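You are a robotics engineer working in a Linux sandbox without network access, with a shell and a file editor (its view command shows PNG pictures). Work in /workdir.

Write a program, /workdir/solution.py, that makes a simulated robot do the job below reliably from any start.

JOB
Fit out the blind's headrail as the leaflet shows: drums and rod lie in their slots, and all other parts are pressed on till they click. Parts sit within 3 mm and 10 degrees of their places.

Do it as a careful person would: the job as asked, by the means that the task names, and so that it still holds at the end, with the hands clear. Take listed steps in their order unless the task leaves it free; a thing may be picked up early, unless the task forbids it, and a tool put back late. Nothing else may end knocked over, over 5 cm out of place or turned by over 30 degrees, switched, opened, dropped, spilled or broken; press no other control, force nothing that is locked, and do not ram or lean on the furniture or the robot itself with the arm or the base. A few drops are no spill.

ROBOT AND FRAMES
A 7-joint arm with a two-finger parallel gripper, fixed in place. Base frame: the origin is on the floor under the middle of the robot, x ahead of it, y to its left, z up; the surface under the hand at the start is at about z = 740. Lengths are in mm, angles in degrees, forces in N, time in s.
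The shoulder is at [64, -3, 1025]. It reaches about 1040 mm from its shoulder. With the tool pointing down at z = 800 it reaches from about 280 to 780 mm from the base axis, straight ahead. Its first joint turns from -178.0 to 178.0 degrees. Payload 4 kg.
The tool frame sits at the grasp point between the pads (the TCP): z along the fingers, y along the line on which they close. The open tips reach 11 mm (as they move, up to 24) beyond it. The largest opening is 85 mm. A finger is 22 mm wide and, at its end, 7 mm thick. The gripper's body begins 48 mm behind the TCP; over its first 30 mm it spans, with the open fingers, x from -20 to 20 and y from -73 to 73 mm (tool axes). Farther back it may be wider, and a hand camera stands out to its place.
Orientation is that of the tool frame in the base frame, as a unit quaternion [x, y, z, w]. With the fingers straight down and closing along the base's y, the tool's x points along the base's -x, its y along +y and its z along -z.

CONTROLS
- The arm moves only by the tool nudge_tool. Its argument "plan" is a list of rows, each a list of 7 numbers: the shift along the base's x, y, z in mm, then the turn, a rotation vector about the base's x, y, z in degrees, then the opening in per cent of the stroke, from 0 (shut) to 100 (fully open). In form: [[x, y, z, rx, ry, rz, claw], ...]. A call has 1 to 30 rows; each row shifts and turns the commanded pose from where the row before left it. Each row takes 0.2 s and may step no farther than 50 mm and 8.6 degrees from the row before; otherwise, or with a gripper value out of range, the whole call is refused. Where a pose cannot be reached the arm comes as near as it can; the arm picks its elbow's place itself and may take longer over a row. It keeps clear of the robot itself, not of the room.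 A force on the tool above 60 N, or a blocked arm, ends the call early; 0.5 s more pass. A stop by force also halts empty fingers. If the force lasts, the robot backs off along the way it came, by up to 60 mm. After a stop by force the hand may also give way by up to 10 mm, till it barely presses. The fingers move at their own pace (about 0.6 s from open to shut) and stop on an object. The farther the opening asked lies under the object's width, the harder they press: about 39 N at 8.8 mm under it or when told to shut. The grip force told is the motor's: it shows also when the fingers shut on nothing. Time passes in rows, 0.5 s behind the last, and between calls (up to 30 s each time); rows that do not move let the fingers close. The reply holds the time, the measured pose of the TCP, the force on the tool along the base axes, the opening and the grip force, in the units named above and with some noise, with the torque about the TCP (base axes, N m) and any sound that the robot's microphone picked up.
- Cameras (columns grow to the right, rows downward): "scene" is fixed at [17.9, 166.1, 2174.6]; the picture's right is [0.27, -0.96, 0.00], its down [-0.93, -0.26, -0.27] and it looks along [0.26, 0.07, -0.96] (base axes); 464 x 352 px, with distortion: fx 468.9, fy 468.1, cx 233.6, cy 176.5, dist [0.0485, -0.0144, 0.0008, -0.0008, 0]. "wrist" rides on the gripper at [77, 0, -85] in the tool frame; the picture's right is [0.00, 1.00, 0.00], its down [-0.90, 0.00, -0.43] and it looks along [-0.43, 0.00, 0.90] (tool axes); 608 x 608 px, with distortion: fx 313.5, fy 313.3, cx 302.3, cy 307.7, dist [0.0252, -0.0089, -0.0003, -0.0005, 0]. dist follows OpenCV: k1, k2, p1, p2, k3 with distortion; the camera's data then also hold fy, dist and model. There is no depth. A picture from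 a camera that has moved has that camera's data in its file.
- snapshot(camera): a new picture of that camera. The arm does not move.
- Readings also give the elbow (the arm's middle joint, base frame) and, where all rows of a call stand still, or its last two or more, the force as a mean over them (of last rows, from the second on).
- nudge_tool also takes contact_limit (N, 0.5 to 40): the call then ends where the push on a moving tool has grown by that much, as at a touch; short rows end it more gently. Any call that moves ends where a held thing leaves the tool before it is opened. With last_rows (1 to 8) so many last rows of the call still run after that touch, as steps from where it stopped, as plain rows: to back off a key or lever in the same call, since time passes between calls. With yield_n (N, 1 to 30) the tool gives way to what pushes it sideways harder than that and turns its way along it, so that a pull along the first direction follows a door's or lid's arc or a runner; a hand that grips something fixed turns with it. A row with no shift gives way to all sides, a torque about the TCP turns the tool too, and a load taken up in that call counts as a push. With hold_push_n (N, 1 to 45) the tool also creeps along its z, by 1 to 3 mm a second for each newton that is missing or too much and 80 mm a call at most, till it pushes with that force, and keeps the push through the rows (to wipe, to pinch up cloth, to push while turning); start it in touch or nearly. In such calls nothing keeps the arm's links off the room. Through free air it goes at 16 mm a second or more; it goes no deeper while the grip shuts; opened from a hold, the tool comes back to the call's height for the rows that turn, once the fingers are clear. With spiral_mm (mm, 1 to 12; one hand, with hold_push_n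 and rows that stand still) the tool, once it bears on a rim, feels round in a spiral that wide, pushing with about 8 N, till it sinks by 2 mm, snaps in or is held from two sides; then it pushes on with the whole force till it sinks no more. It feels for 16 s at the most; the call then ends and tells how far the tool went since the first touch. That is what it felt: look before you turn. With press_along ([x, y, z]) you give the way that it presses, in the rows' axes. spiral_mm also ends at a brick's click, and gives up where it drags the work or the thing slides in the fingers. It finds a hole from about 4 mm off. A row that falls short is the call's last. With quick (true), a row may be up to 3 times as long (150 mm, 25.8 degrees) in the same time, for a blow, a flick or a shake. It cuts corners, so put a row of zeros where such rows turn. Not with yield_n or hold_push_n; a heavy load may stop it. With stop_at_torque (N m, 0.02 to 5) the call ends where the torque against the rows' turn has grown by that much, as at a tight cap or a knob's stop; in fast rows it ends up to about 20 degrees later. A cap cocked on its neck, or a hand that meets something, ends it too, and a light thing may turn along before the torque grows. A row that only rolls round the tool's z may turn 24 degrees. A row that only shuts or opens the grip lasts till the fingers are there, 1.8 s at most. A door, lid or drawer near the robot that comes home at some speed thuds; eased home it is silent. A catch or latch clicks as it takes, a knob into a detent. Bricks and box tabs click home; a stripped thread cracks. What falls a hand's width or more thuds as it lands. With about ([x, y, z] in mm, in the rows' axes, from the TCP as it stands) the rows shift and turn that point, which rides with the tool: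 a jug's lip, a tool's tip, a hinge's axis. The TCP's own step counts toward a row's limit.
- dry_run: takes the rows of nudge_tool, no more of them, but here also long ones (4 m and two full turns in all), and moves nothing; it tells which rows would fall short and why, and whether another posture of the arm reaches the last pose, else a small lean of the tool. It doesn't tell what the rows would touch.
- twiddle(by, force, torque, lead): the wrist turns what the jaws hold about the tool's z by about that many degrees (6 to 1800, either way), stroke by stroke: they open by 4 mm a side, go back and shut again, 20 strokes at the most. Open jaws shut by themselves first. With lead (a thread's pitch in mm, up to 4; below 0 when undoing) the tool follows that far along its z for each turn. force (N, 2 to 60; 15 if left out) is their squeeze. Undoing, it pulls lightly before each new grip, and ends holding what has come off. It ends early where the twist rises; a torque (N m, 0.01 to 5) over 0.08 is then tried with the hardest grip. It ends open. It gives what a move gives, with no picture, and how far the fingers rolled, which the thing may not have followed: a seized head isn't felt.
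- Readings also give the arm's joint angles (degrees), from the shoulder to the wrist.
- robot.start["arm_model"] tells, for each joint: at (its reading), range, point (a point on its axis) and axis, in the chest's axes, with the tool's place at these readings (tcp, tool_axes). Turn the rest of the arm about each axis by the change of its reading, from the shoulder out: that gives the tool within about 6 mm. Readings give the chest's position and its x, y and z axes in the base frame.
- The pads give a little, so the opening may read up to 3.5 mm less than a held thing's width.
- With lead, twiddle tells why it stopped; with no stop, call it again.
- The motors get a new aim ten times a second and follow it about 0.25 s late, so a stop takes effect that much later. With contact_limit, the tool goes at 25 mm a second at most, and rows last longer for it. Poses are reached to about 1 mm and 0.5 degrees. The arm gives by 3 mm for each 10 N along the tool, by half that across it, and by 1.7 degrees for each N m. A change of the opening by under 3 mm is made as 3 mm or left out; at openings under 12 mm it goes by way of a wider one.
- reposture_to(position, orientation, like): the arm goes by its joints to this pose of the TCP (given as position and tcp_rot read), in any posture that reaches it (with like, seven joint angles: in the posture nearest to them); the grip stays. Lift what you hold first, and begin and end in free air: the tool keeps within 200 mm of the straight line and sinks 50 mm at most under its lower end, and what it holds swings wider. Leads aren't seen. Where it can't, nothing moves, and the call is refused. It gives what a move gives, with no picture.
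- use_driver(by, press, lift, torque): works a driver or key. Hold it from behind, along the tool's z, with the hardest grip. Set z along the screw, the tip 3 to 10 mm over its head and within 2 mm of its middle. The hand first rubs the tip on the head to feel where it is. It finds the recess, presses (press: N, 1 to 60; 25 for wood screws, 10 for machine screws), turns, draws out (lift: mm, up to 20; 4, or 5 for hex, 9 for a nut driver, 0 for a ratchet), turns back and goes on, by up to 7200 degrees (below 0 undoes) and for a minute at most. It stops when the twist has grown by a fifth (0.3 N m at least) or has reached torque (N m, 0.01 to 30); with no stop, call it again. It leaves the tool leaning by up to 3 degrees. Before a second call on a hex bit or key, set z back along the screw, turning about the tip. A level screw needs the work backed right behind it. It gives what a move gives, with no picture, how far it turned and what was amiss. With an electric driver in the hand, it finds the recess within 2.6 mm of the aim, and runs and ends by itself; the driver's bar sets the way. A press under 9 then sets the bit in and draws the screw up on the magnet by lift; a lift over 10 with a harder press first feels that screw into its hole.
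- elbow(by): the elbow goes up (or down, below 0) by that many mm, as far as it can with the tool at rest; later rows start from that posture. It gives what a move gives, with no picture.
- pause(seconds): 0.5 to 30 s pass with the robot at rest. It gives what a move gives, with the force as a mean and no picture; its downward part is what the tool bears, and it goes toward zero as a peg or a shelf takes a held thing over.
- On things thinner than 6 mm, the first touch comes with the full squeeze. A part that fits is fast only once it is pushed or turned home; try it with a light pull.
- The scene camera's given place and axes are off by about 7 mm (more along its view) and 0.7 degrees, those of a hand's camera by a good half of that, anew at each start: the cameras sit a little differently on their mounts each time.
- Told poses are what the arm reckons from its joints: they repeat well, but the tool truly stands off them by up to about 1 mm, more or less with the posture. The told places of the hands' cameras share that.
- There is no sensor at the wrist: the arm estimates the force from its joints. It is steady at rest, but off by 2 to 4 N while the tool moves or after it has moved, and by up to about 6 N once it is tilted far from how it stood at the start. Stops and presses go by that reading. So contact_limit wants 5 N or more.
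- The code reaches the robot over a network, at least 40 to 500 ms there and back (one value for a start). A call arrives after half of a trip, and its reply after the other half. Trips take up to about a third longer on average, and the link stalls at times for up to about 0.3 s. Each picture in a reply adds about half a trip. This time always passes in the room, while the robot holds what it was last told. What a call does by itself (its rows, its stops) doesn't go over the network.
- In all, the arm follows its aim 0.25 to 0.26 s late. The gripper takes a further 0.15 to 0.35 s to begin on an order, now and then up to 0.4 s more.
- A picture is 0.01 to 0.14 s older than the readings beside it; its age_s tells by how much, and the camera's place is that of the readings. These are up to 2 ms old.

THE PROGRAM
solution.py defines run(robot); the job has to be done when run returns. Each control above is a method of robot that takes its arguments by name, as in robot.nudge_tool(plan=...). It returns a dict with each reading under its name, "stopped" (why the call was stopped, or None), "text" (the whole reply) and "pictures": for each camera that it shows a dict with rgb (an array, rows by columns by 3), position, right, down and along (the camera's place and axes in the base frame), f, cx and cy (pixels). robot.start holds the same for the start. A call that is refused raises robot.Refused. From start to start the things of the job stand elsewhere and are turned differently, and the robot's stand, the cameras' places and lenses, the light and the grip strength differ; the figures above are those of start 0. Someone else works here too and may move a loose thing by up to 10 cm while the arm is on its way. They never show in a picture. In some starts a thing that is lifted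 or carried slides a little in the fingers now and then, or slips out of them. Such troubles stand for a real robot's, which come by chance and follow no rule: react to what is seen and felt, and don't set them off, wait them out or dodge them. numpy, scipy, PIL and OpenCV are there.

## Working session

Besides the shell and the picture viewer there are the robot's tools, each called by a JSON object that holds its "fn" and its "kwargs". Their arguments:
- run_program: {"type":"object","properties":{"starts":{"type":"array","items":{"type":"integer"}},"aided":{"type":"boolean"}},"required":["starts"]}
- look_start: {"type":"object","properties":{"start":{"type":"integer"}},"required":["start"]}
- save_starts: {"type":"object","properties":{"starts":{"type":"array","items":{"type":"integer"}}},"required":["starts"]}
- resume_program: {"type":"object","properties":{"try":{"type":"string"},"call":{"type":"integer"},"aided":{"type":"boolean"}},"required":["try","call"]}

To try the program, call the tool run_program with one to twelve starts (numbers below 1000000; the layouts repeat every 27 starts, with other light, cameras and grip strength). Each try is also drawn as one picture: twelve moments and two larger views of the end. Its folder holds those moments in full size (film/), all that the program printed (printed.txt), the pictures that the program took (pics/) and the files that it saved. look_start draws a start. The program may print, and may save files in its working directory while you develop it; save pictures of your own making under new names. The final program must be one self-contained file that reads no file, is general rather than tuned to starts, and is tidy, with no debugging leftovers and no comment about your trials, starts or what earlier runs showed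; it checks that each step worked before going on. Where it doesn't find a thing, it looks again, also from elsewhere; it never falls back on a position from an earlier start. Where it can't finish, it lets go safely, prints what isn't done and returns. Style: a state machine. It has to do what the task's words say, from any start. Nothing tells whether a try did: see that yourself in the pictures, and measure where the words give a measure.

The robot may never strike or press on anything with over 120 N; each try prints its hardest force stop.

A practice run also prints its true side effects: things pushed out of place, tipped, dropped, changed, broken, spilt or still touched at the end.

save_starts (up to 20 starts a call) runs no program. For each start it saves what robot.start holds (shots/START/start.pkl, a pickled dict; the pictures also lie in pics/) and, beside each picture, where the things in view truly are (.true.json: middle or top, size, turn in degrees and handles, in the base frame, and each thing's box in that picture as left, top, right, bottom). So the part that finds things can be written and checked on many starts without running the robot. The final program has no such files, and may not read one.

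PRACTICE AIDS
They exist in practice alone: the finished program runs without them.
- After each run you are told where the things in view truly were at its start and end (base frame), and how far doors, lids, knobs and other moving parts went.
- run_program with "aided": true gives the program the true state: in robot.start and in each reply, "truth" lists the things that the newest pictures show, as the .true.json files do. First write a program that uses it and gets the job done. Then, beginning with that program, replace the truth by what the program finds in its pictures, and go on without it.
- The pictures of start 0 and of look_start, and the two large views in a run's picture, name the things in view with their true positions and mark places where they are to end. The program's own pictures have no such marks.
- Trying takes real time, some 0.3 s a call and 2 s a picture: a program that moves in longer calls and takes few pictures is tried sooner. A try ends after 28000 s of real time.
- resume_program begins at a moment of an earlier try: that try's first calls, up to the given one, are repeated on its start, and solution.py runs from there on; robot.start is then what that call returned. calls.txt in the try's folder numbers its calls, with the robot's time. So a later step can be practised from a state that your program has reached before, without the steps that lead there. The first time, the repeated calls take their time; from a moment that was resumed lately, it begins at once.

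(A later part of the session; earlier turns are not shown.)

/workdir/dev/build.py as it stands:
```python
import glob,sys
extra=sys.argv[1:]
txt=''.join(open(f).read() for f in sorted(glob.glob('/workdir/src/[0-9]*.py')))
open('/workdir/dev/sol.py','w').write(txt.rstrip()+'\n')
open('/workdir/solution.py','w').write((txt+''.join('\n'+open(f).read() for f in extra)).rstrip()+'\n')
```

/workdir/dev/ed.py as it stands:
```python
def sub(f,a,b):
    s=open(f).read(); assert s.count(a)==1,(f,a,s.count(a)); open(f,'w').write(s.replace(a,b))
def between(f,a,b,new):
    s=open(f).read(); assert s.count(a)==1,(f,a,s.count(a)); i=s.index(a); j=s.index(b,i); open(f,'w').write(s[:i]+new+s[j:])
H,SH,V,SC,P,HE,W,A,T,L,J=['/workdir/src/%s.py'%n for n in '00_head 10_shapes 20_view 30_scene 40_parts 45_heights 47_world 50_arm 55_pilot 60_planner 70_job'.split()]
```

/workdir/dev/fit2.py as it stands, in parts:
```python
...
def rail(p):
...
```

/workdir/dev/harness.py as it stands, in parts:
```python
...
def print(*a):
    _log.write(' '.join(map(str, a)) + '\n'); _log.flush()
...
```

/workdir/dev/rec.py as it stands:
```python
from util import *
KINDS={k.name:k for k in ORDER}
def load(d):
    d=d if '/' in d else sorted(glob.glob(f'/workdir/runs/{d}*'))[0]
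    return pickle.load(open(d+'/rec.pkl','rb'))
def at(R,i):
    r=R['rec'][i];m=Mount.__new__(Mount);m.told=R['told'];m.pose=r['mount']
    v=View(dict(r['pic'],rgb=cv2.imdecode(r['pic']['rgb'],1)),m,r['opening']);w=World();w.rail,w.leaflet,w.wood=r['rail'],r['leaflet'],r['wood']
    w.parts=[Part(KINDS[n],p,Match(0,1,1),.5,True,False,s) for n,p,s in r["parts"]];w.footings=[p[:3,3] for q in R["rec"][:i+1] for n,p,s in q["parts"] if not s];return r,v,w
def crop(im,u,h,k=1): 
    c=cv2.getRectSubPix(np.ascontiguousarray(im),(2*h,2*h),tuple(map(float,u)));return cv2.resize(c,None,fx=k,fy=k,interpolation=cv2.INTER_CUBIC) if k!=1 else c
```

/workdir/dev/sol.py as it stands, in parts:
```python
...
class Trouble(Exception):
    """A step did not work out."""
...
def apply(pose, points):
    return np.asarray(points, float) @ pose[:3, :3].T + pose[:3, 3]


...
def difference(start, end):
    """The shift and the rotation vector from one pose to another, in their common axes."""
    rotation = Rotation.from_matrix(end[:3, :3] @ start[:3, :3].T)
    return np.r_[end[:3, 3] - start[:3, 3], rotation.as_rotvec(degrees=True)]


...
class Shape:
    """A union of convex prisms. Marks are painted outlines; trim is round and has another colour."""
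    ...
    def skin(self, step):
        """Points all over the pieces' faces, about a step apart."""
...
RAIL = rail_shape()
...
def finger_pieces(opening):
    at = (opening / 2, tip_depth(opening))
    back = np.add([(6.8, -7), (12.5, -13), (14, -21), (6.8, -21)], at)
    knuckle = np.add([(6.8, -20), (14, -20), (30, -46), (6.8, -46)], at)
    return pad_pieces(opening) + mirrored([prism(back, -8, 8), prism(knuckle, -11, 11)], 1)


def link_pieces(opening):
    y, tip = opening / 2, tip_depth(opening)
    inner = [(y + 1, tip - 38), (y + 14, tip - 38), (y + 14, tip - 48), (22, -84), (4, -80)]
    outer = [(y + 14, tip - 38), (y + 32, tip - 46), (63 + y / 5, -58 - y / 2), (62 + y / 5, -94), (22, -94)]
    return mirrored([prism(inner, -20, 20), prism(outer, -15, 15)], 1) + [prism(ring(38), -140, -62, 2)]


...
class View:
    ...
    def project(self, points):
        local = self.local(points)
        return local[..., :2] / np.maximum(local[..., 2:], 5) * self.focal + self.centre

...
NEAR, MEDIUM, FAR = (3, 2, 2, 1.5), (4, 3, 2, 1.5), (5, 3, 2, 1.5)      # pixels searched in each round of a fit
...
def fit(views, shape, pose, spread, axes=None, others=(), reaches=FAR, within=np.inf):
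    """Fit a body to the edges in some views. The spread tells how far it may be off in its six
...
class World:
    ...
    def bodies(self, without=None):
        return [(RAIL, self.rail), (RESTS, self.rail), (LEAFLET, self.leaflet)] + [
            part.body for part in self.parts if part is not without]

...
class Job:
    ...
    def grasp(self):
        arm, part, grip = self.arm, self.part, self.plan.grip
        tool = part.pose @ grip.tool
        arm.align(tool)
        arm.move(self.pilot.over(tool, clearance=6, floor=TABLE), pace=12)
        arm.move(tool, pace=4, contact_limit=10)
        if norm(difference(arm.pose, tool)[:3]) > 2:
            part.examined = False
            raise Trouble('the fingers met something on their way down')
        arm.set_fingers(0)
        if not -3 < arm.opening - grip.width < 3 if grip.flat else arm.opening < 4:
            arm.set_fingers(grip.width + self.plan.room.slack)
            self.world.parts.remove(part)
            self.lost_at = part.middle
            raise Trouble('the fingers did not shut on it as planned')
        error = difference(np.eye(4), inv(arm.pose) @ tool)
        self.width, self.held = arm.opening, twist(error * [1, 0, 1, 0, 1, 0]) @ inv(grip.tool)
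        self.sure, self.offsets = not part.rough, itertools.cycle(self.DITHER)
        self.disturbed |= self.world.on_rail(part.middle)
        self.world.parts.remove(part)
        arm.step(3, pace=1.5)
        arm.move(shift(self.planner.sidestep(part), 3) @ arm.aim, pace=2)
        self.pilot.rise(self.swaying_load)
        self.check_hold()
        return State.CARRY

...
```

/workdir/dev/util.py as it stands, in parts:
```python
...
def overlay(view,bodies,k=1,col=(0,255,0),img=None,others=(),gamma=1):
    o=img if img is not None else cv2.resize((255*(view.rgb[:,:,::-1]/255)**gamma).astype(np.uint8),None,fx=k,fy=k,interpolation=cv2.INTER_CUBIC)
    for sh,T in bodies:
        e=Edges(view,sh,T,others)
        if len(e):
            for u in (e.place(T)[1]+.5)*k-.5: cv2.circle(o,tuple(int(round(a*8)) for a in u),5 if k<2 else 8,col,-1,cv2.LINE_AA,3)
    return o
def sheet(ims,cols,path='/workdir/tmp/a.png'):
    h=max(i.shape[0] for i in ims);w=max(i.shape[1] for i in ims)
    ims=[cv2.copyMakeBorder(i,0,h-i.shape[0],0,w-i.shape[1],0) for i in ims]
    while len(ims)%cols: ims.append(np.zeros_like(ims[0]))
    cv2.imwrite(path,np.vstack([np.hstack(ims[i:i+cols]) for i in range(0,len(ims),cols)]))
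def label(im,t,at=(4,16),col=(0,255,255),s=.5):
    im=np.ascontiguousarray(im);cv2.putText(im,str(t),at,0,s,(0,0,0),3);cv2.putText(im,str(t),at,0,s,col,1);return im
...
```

```bash
cd /workdir/dev && export OMP_NUM_THREADS=1 && cat > t75.py <<'E'
from rec import *
R=load('034_start219')
ims=[]
for i in (79,80,81,82):
    r,v,w=at(R,i); ims.append(cv2.imdecode(r['pic']['rgb'],1))
cv2.imwrite('../tmp/a.png',np.vstack([np.hstack(ims[:2]),np.hstack(ims[2:])])[:,:,::-1])
E
python3 t75.py
```

```text
(no output)
```

View /workdir/tmp/a.png

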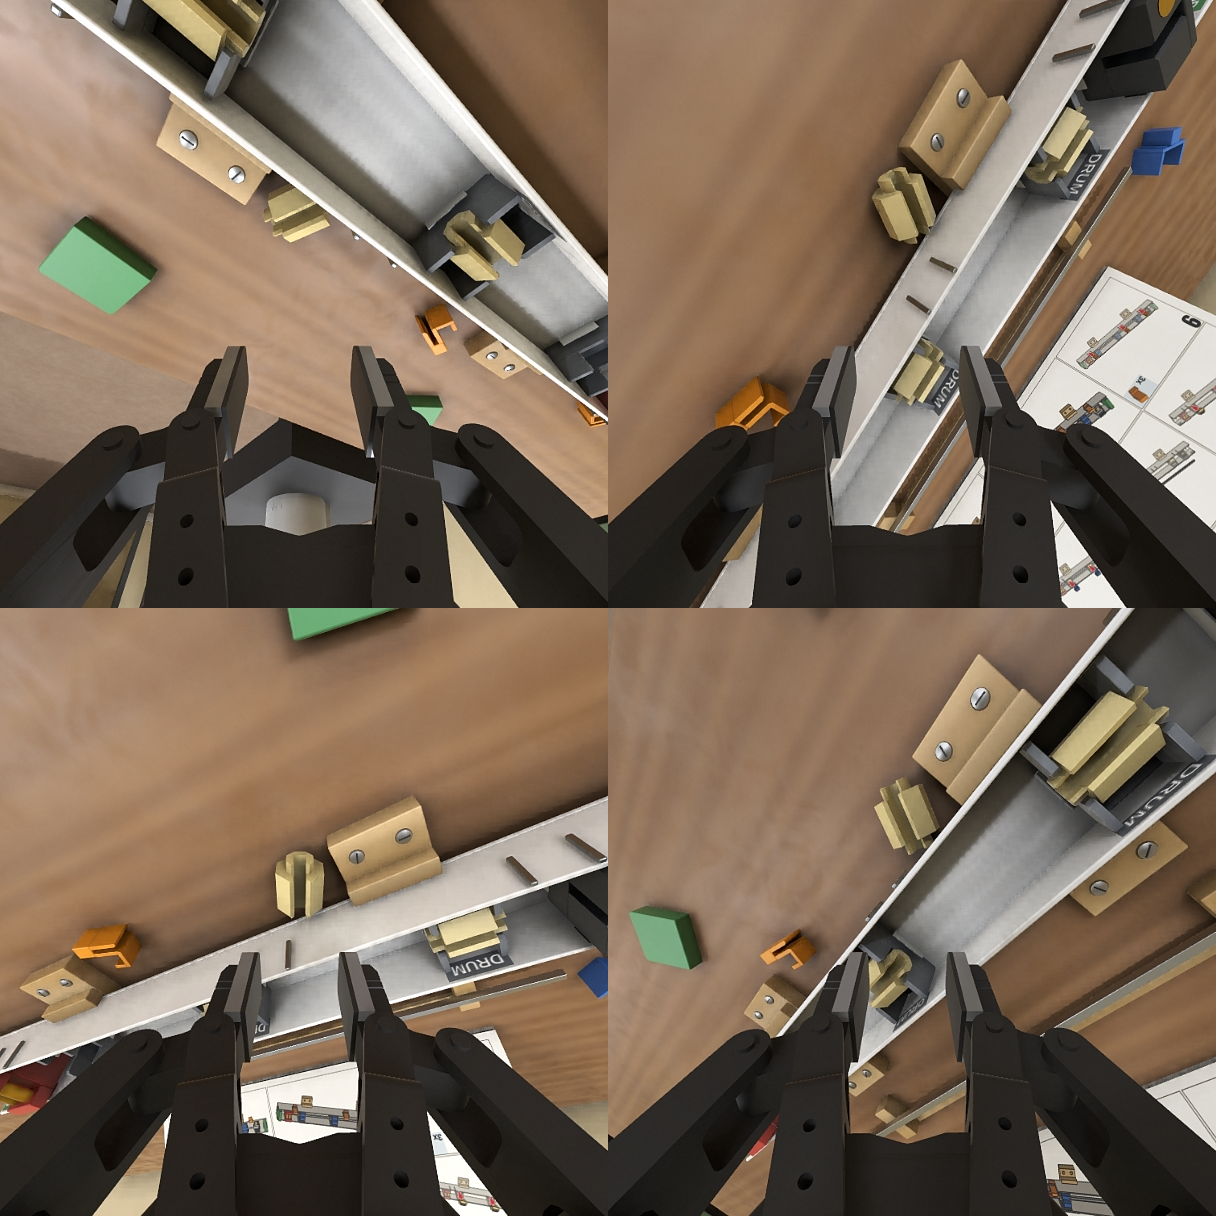

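```bash
cd /workdir/dev && export OMP_NUM_THREADS=1 && cat > t76.py <<'E'
from rec import *
R=load('034_start219')
ims=[]
for i in (79,80,81,82,85,91):
    r,v,w=at(R,i)
    T=fit([v],RAIL,w.rail,(1,1,.5,.05,.05,.1),w.rail,w.bodies()[3:],MEDIUM,260)[0]
    print(difference(w.rail,T), w.rail[:3,3])
    o=overlay(v,[(RAIL,T)],k=3); u=v.project(apply(T,[[-115,-48,15]]))[0]
    ims.append(crop(o,u*3,240))
sheet(ims,3)
E
python3 t76.py
```

```text
[ 0.04 -0.33  0.03  0.07  0.02  0.02] [ 270.3  -444.23  739.22]
[ 0.55  0.1  -0.91 -0.05 -0.02 -0.07] [ 270.3  -444.23  739.22]
[-0.09 -0.49 -0.79 -0.04  0.02  0.14] [ 270.3  -444.23  739.22]
[ 0.07  0.2  -0.08 -0.02 -0.02 -0.03] [ 270.3  -444.23  739.22]
[-0.14 -0.65 -0.33  0.03  0.01 -0.04] [ 270.3  -444.23  739.22]
[ 0.02 -0.44 -0.53  0.08  0.03 -0.02] [ 270.3  -444.23  739.22]
```

View /workdir/tmp/a.png

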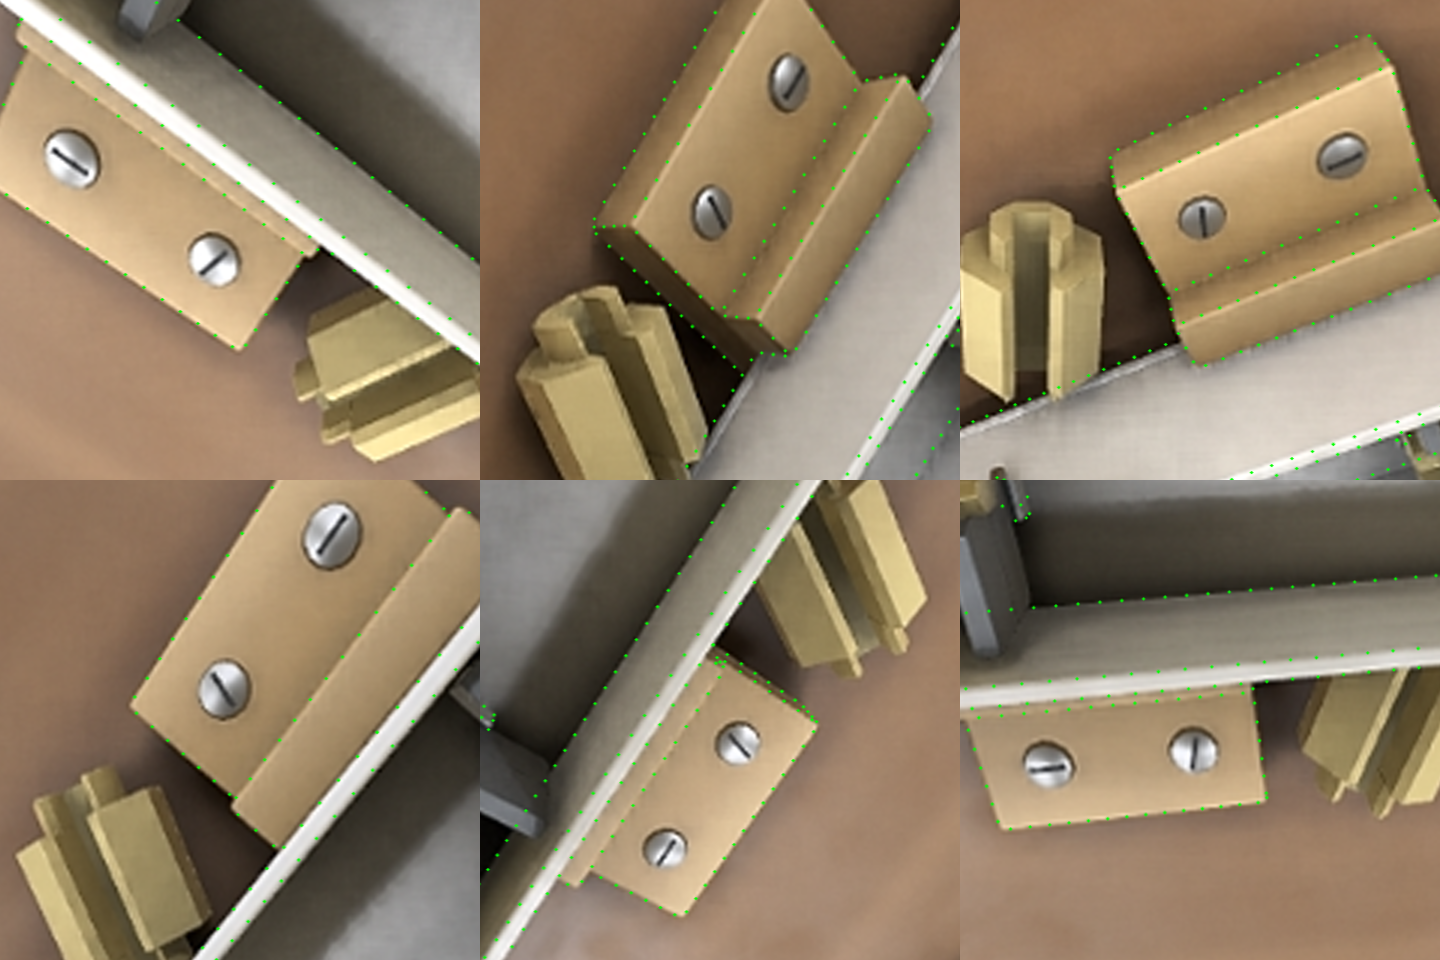

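```bash
cd /workdir/dev && export OMP_NUM_THREADS=1 && cat ../src/45_heights.py && cat > t77.py <<'E'
from rec import *
from scipy.spatial import cKDTree
R=load('034_start219')
for i,pos in ((61,[353.3,-389.5,782.7]),(81,[353.1,-388.5,782.4]),(84,[352.3,-388.9,782.4]),(90,[355.1,-384.4,781.8]),(96,[358.3,-381.1,779.6]),(99,[359.2,-377.8,779.6])):
    r,v,w=at(R,i); T=v.tool.copy(); T[:3,3]=pos
    op=round(r['opening'])
    hand=np.vstack([Shape(finger_pieces(op)).skin(1),Shape(link_pieces(op)).skin(2)])
    P=apply(inv(w.rail)@T,hand)
    rs=RAIL.skin(1.5); rs=rs[norm(rs[:,:2]-[-80,-40],axis=1)<130]
    d,k=cKDTree(rs).query(P)
    print(i,'tool in rail',(inv(w.rail)@T)[:3,3],'z',(inv(w.rail)@T)[:3,2],'y',(inv(w.rail)@T)[:3,1],'lowest',P[:,2].min())
    seen=[]
    for j in np.argsort(d):
        if all(norm(P[j]-q)>14 for q in seen):
            seen.append(P[j]); print('   d %.1f'%d[j],'hand',hand[j],'at',P[j],'rail',rs[k[j]])
            if len(seen)>3: break
    print([ (n,apply(inv(w.rail),p[:3,3])) for n,p,s in r['parts'] if norm(p[:3,3]-pos)<100])
E
python3 t77.py
```

```text
# ----------------------------------------------------------------------------------- obstacles

class Heights:
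    """A map of the height of the table and of the bodies on it, round a point."""

    def __init__(self, bodies, centre, size, cell, floor=TABLE):
        self.corner, self.cell = np.asarray(centre[:2]) - size / 2, cell
        self.top = np.full((int(size / cell) + 1,) * 2, floor, np.float32)
        self.grown = {}
        for shape, pose in bodies:
            if abs(apply(pose, shape.centre)[:2] - centre[:2]).max() < size / 2 + shape.radius:
                for piece, planes in zip(shape.pieces, shape.planes):
                    self.add(apply(pose, piece.reshape(-1, 3)), planes @ inv(pose))

    def add(self, corners, planes):
        cells = (corners[:, :2] - self.corner) / self.cell
        low = np.clip(np.floor(cells.min(0)), 0, len(self.top)).astype(int)
        high = np.clip(np.ceil(cells.max(0)) + 1, 0, len(self.top)).astype(int)
        if (high > low).all():
            mask = np.zeros(high - low, np.uint8)
            outline = cv2.convexHull(((cells - low)[:, ::-1] * 8).round().astype(np.int32))
            cv2.fillConvexPoly(mask, outline, 1, shift=3)
            places = (np.argwhere(mask) + low) * self.cell + self.corner
            roofs = planes[planes[:, 2] > 0.3]
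            heights = -(places @ roofs[:, :2].T + roofs[:, 3]) / roofs[:, 2]
            height = heights.min(1, initial=corners[:, 2].max())
            window = self.top[low[0]:high[0], low[1]:high[1]]
            window[mask > 0] = np.maximum(window[mask > 0], height)

    def at(self, values, points):
        cells = np.clip(((points[:, :2] - self.corner) / self.cell + 0.5).astype(int), 0, len(self.top) - 1)
        return values[cells[:, 0], cells[:, 1]]

    def gap(self, points, margin):
        """How far some points could sink before they come within a margin of something."""
        if margin not in self.grown:
            self.grown[margin] = cv2.dilate(self.top, disc(2 * round(margin / self.cell)))
        return (points[:, 2] - self.at(self.grown[margin], points)).min()

    def settle(self, pose, reach, width):
        """The pose in which a bar comes to rest that reaches so far to either side of its middle."""
        along = span(1, reach, 2)
        left, right = (np.max([self.at(self.top, apply(pose, grid(side * along, [y], [0])))
                               for y in (-width, 0, width)], axis=0) for side in (-1, 1))
        slopes = (right - left[:, None]) / (along + along[:, None])
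        middles = right - slopes * along
        return (raised(pose, middles.max() - pose[2, 3])
                @ turn(Y * -np.degrees(np.arctan(slopes.flat[middles.argmax()]))))

    def elbow_room(self, points):
        """How far each point lies from the nearest thing that stands on the table."""
        bare = (self.top <= TABLE).astype(np.uint8)
        return self.at(cv2.distanceTransform(bare, cv2.DIST_L2, 5), points) * self.cell
61 tool in rail [-83.05 -54.62  43.54] z [ 0.12  0.23 -0.97] y [-0.89  0.46  0.  ] lowest 19.325196312144787
   d 1.2 hand [-11.    38.76 -10.54] at [-113.67  -29.61   56.64] rail [-113.8  -28.4   56.8]
   d 1.8 hand [-11.    23.3   19.48] at [-96.44 -29.92  27.6 ] rail [-95.83 -28.4   26.95]
   d 2.0 hand [-11.    30.5    2.88] at [-104.77  -30.38   43.65] rail [-104.81  -28.4    43.37]
   d 2.9 hand [ 3.29 23.3  22.88] at [-102.46  -41.37   20.63] rail [-105.   -40.    20.5]
[('drum cradle', array([-155.,    0.,   18.])), ('ladder drum', array([-79.46, -49.53,   0.85]))]
81 tool in rail [-82.85 -55.62  43.24] z [ 0.12  0.23 -0.97] y [-0.89  0.46  0.  ] lowest 19.04464053480212
   d 2.2 hand [-11.    39.27 -11.38] at [-114.06  -30.6    57.12] rail [-113.8  -28.4   56.8]
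   d 2.6 hand [-11.    23.3   19.48] at [-96.23 -30.92  27.3 ] rail [-95.83 -28.4   26.95]
   d 3.0 hand [-11.    31.53   1.2 ] at [-105.7   -31.3    44.96] rail [-106.31  -28.4    44.86]
   d 3.6 hand [ 2.89 23.3  22.36] at [-102.11  -42.13   20.92] rail [-105.   -40.    20.5]
[('drum cradle', array([-155.,    0.,   18.])), ('ladder drum', array([-155. ,    0. ,   26.2])), ('ladder drum', array([-79.69, -49.65,   0.84]))]
84 tool in rail [-82.05 -55.22  43.24] z [ 0.12  0.23 -0.97] y [ 0.89 -0.46  0.  ] lowest 19.076484993471745
   d 1.8 hand [ 11.   -39.27 -11.38] at [-113.25  -30.14   57.04] rail [-113.8  -28.4   56.8]
   d 2.2 hand [ 11.   -23.3   19.48] at [-95.45 -30.59  27.2 ] rail [-95.83 -28.4   26.95]
   d 2.5 hand [ 11.   -31.53   1.2 ] at [-104.9   -30.89   44.88] rail [-104.81  -28.4    44.86]
   d 4.1 hand [ -3.29 -23.3   22.88] at [-101.46  -42.07   20.27] rail [-105.   -40.    20.5]
[('drum cradle', array([-155.,    0.,   18.])), ('ladder drum', array([-155. ,    0. ,   26.2])), ('ladder drum', array([-79.88, -49.1 ,   0.84]))]
90 tool in rail [-84.85 -59.72  42.64] z [ 0.33  0.62 -0.71] y [ 0.89 -0.46 -0.  ] lowest 20.722066682117127
   d 1.3 hand [  8.6 -23.3  22.2] at [-95.44 -29.66  32.94] rail [-95.83 -28.4   32.92]
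   d 3.7 hand [ -5.91 -23.3   17.46] at [-101.77  -41.75   26.1 ] rail [-105.  -40.   26.]
   d 7.2 hand [  8.   -29.17   8.99] at [-105.13  -35.56   41.91] rail [-104.81  -28.4    41.88]
   d 10.8 hand [ 11.   -34.63  -3.83] at [-113.15  -39.13   53.14] rail [-113.8   -28.4    53.82]
[('drum cradle', array([-155.,    0.,   18.])), ('ladder drum', array([-155. ,    0. ,   26.2])), ('ladder drum', array([-79.7 , -49.79,   0.84]))]
96 tool in rail [-88.06 -63.01  40.44] z [ 0.4   0.77 -0.5 ] y [ 0.89 -0.46 -0.01] lowest 21.043206235794727
   d 2.2 hand [ -8.68 -23.3   19.51] at [-103.06  -41.12   23.28] rail [-105.    -40.     23.25]
   d 2.8 hand [  8.   -23.3   22.88] at [-97.82 -31.15  36.03] rail [-97.33 -28.4   35.91]
   d 8.8 hand [ -6.   -29.5    7.21] at [-112.81  -46.55   31.8 ] rail [-112.35  -40.     26.  ]
   d 10.2 hand [  8.   -29.     9.88] at [-108.02  -38.53   42.57] rail [-107.81  -28.4    41.88]
[('drum cradle', array([-155.,    0.,   18.])), ('ladder drum', array([-155. ,    0. ,   26.2])), ('ladder drum', array([-79.84, -49.66,   0.84]))]
99 tool in rail [-88.96 -66.31  40.45] z [ 0. -0. -1.] y [-0.86  0.5  -0.  ] lowest 17.805341042983528
   d 2.8 hand [-8.   24.8  22.57] at [-106.33  -46.97   17.81] rail [-106.47  -47.07   15.  ]
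   d 2.8 hand [ 6.12 21.89 22.57] at [-110.9   -60.64   17.82] rail [-110.88  -60.52   15.  ]
   d 4.5 hand [-20.    32.   -15.43] at [-106.6   -32.91   55.78] rail [-106.31  -28.4    55.31]
   d 5.2 hand [-15.    44.6  -21.03] at [-120.02  -30.88   61.35] rail [-119.79  -28.4    56.8 ]
[('drum cradle', array([-155.,    0.,   18.])), ('ladder drum', array([-155. ,    0. ,   26.2])), ('ladder drum', array([-80.19, -49.22,   0.84]))]
```

```bash
cd /workdir/dev && export OMP_NUM_THREADS=1 && cat > e3.py <<'E'
from ed import *
sub(J,'''            part.examined = False
            raise Trouble('the fingers met something on their way down')''','''            part.examined = False
            self.bad_spots.append(part.middle)      # counts twice, so that another grip comes next
            raise Trouble('the fingers met something on their way down')''')
E
python3 e3.py; cd ..; for s in 030_start211 031_start218; do echo == $s; cat runs/$s/printed.txt; ls runs/$s/pics | grep png | wc -l; done; head -5 runs/031_start218/calls.txt; awk '{print $2,$3,$4,$5,$6}' runs/031_start218/calls.txt | sed -n 290,300p; ls runs/031_start218/pics | sed -n 100,110p
```

```text
== 030_start211
ladder drum: the fingers did not shut on it as planned
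201
== 031_start218
ladder drum: the fingers did not shut on it as planned
187
1 8.6 s nudge_tool
2 11.6 s nudge_tool
3 11.9 s snapshot
4 20.4 s nudge_tool
5 20.8 s snapshot
726.3 s nudge_tool  
727.7 s nudge_tool  
729.3 s nudge_tool  
729.7 s snapshot  
733.5 s nudge_tool  
733.8 s snapshot  
736.0 s nudge_tool  
736.4 s snapshot  
743.2 s nudge_tool  
750.0 s nudge_tool  
751.2 s nudge_tool  
260_wrist.png
271_wrist.json
271_wrist.png
274_wrist.json
274_wrist.png
287_wrist.json
287_wrist.png
289_wrist.json
289_wrist.png
291_wrist.json
291_wrist.png
```

```bash
cd /workdir/dev && export OMP_NUM_THREADS=1 && cat > t78.py <<'E'
from util import *
for k,(d,lo,hi) in enumerate((('031_start218',240,420),('030_start211',240,420))):
    fs=[f for f in sorted(glob.glob(f'/workdir/runs/{d}/pics/*_wrist.png'),key=lambda f:int(os.path.basename(f).split('_')[0])) if lo<=int(os.path.basename(f).split('_')[0])<=hi]
    sheet([label(cv2.resize(cv2.imread(f)[60:460,100:500],(200,200),interpolation=cv2.INTER_AREA),os.path.basename(f)[:3]) for f in fs[:48]],8,f'/workdir/tmp/{"ab"[k]}.png')
E
python3 t78.py
```

```text
(no output)
```

View /workdir/tmp/a.png

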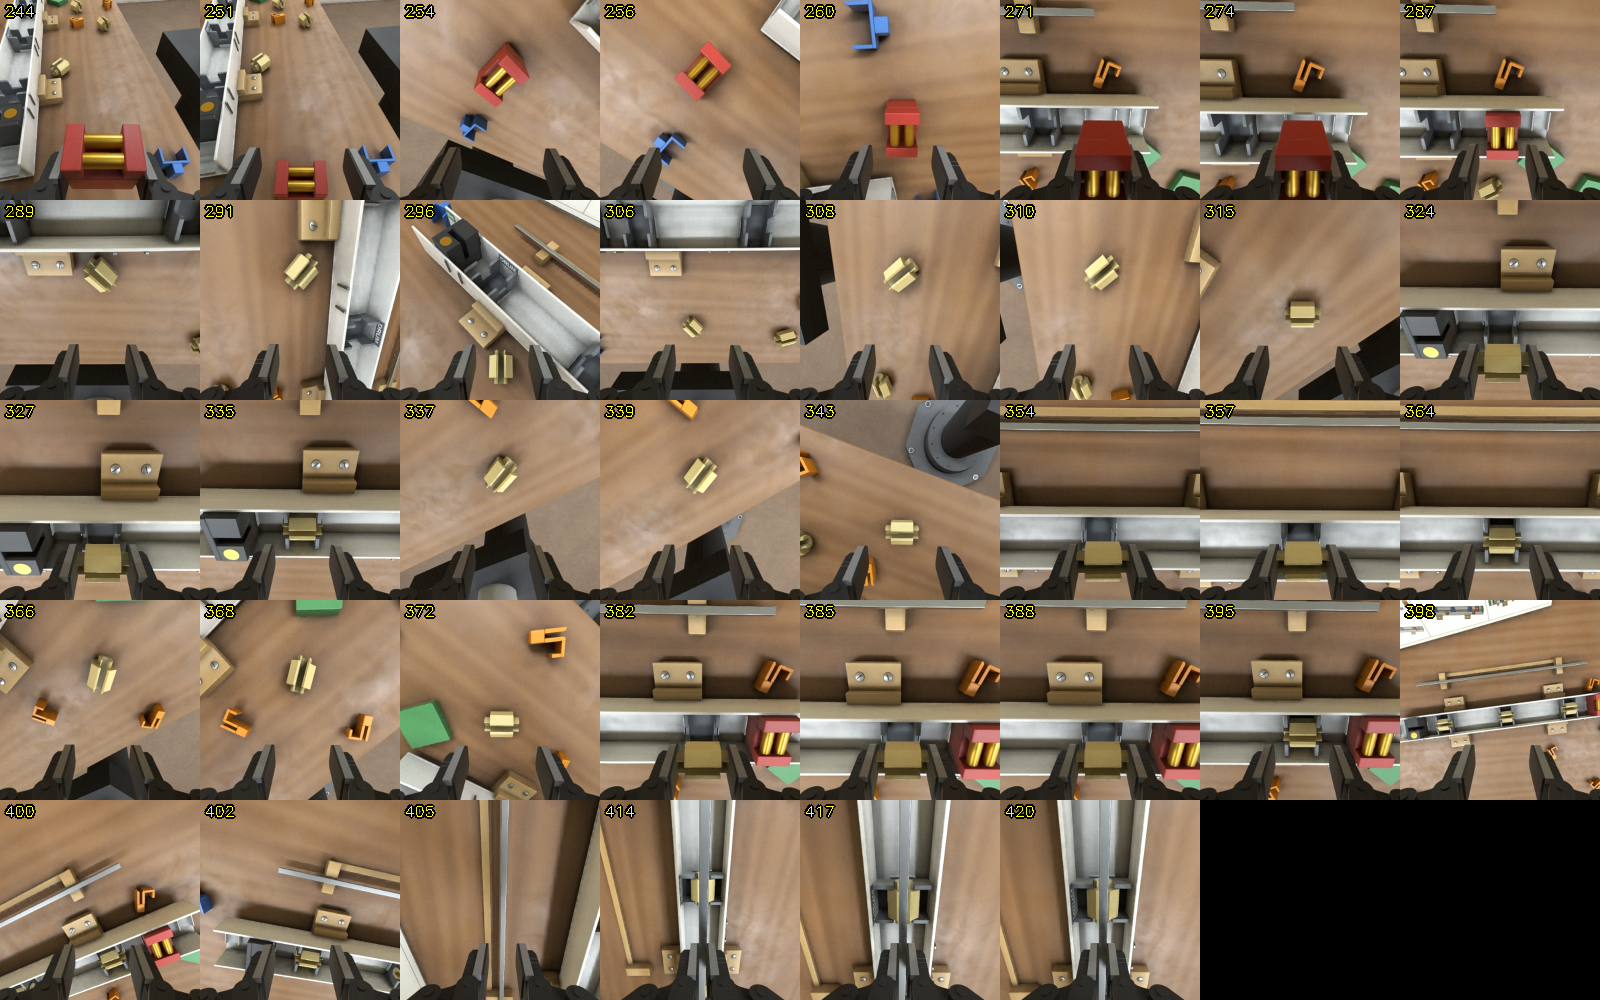

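View /workdir/tmp/b.png

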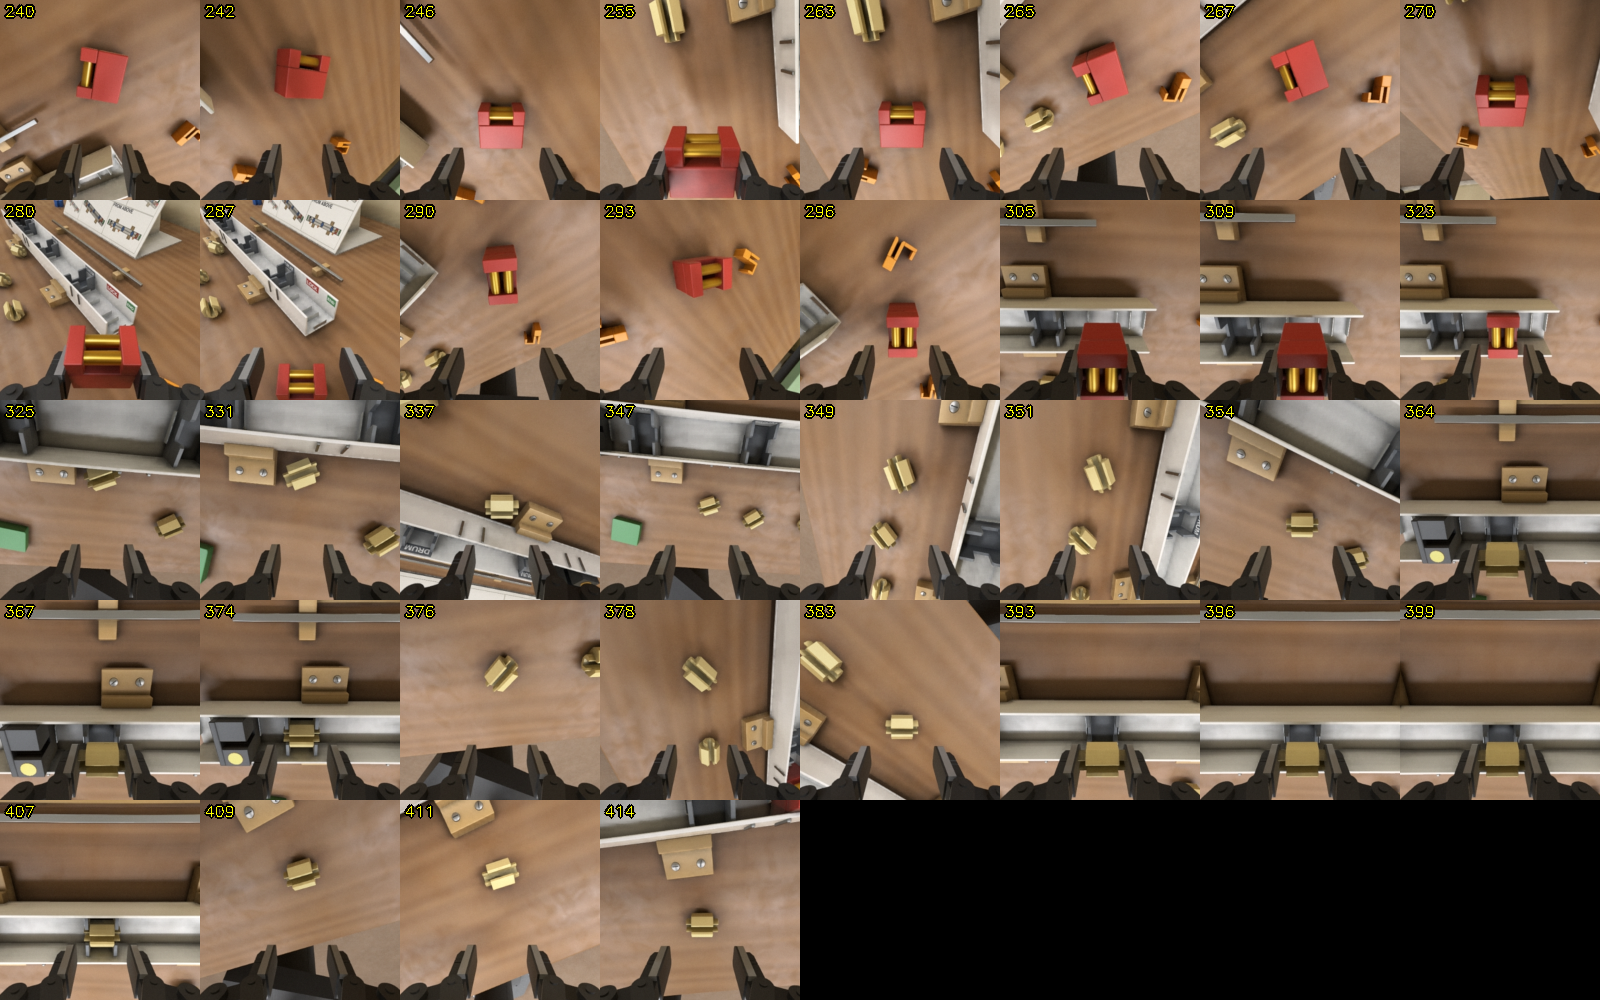

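```bash
cd /workdir && cp -r src src_v24 && python3 dev/build.py && cp solution.py tmp/final_v24.py && python3 -m py_compile solution.py && (python3 -m pyflakes solution.py 2>&1 | head) ; awk 'length>120' solution.py | wc -l; wc -l solution.py; tail -5 solution.py
```

```text
python3.13: No module named pyflakes
0
2501 solution.py
        return State.DONE


def run(robot):
    Job(robot).run()
```

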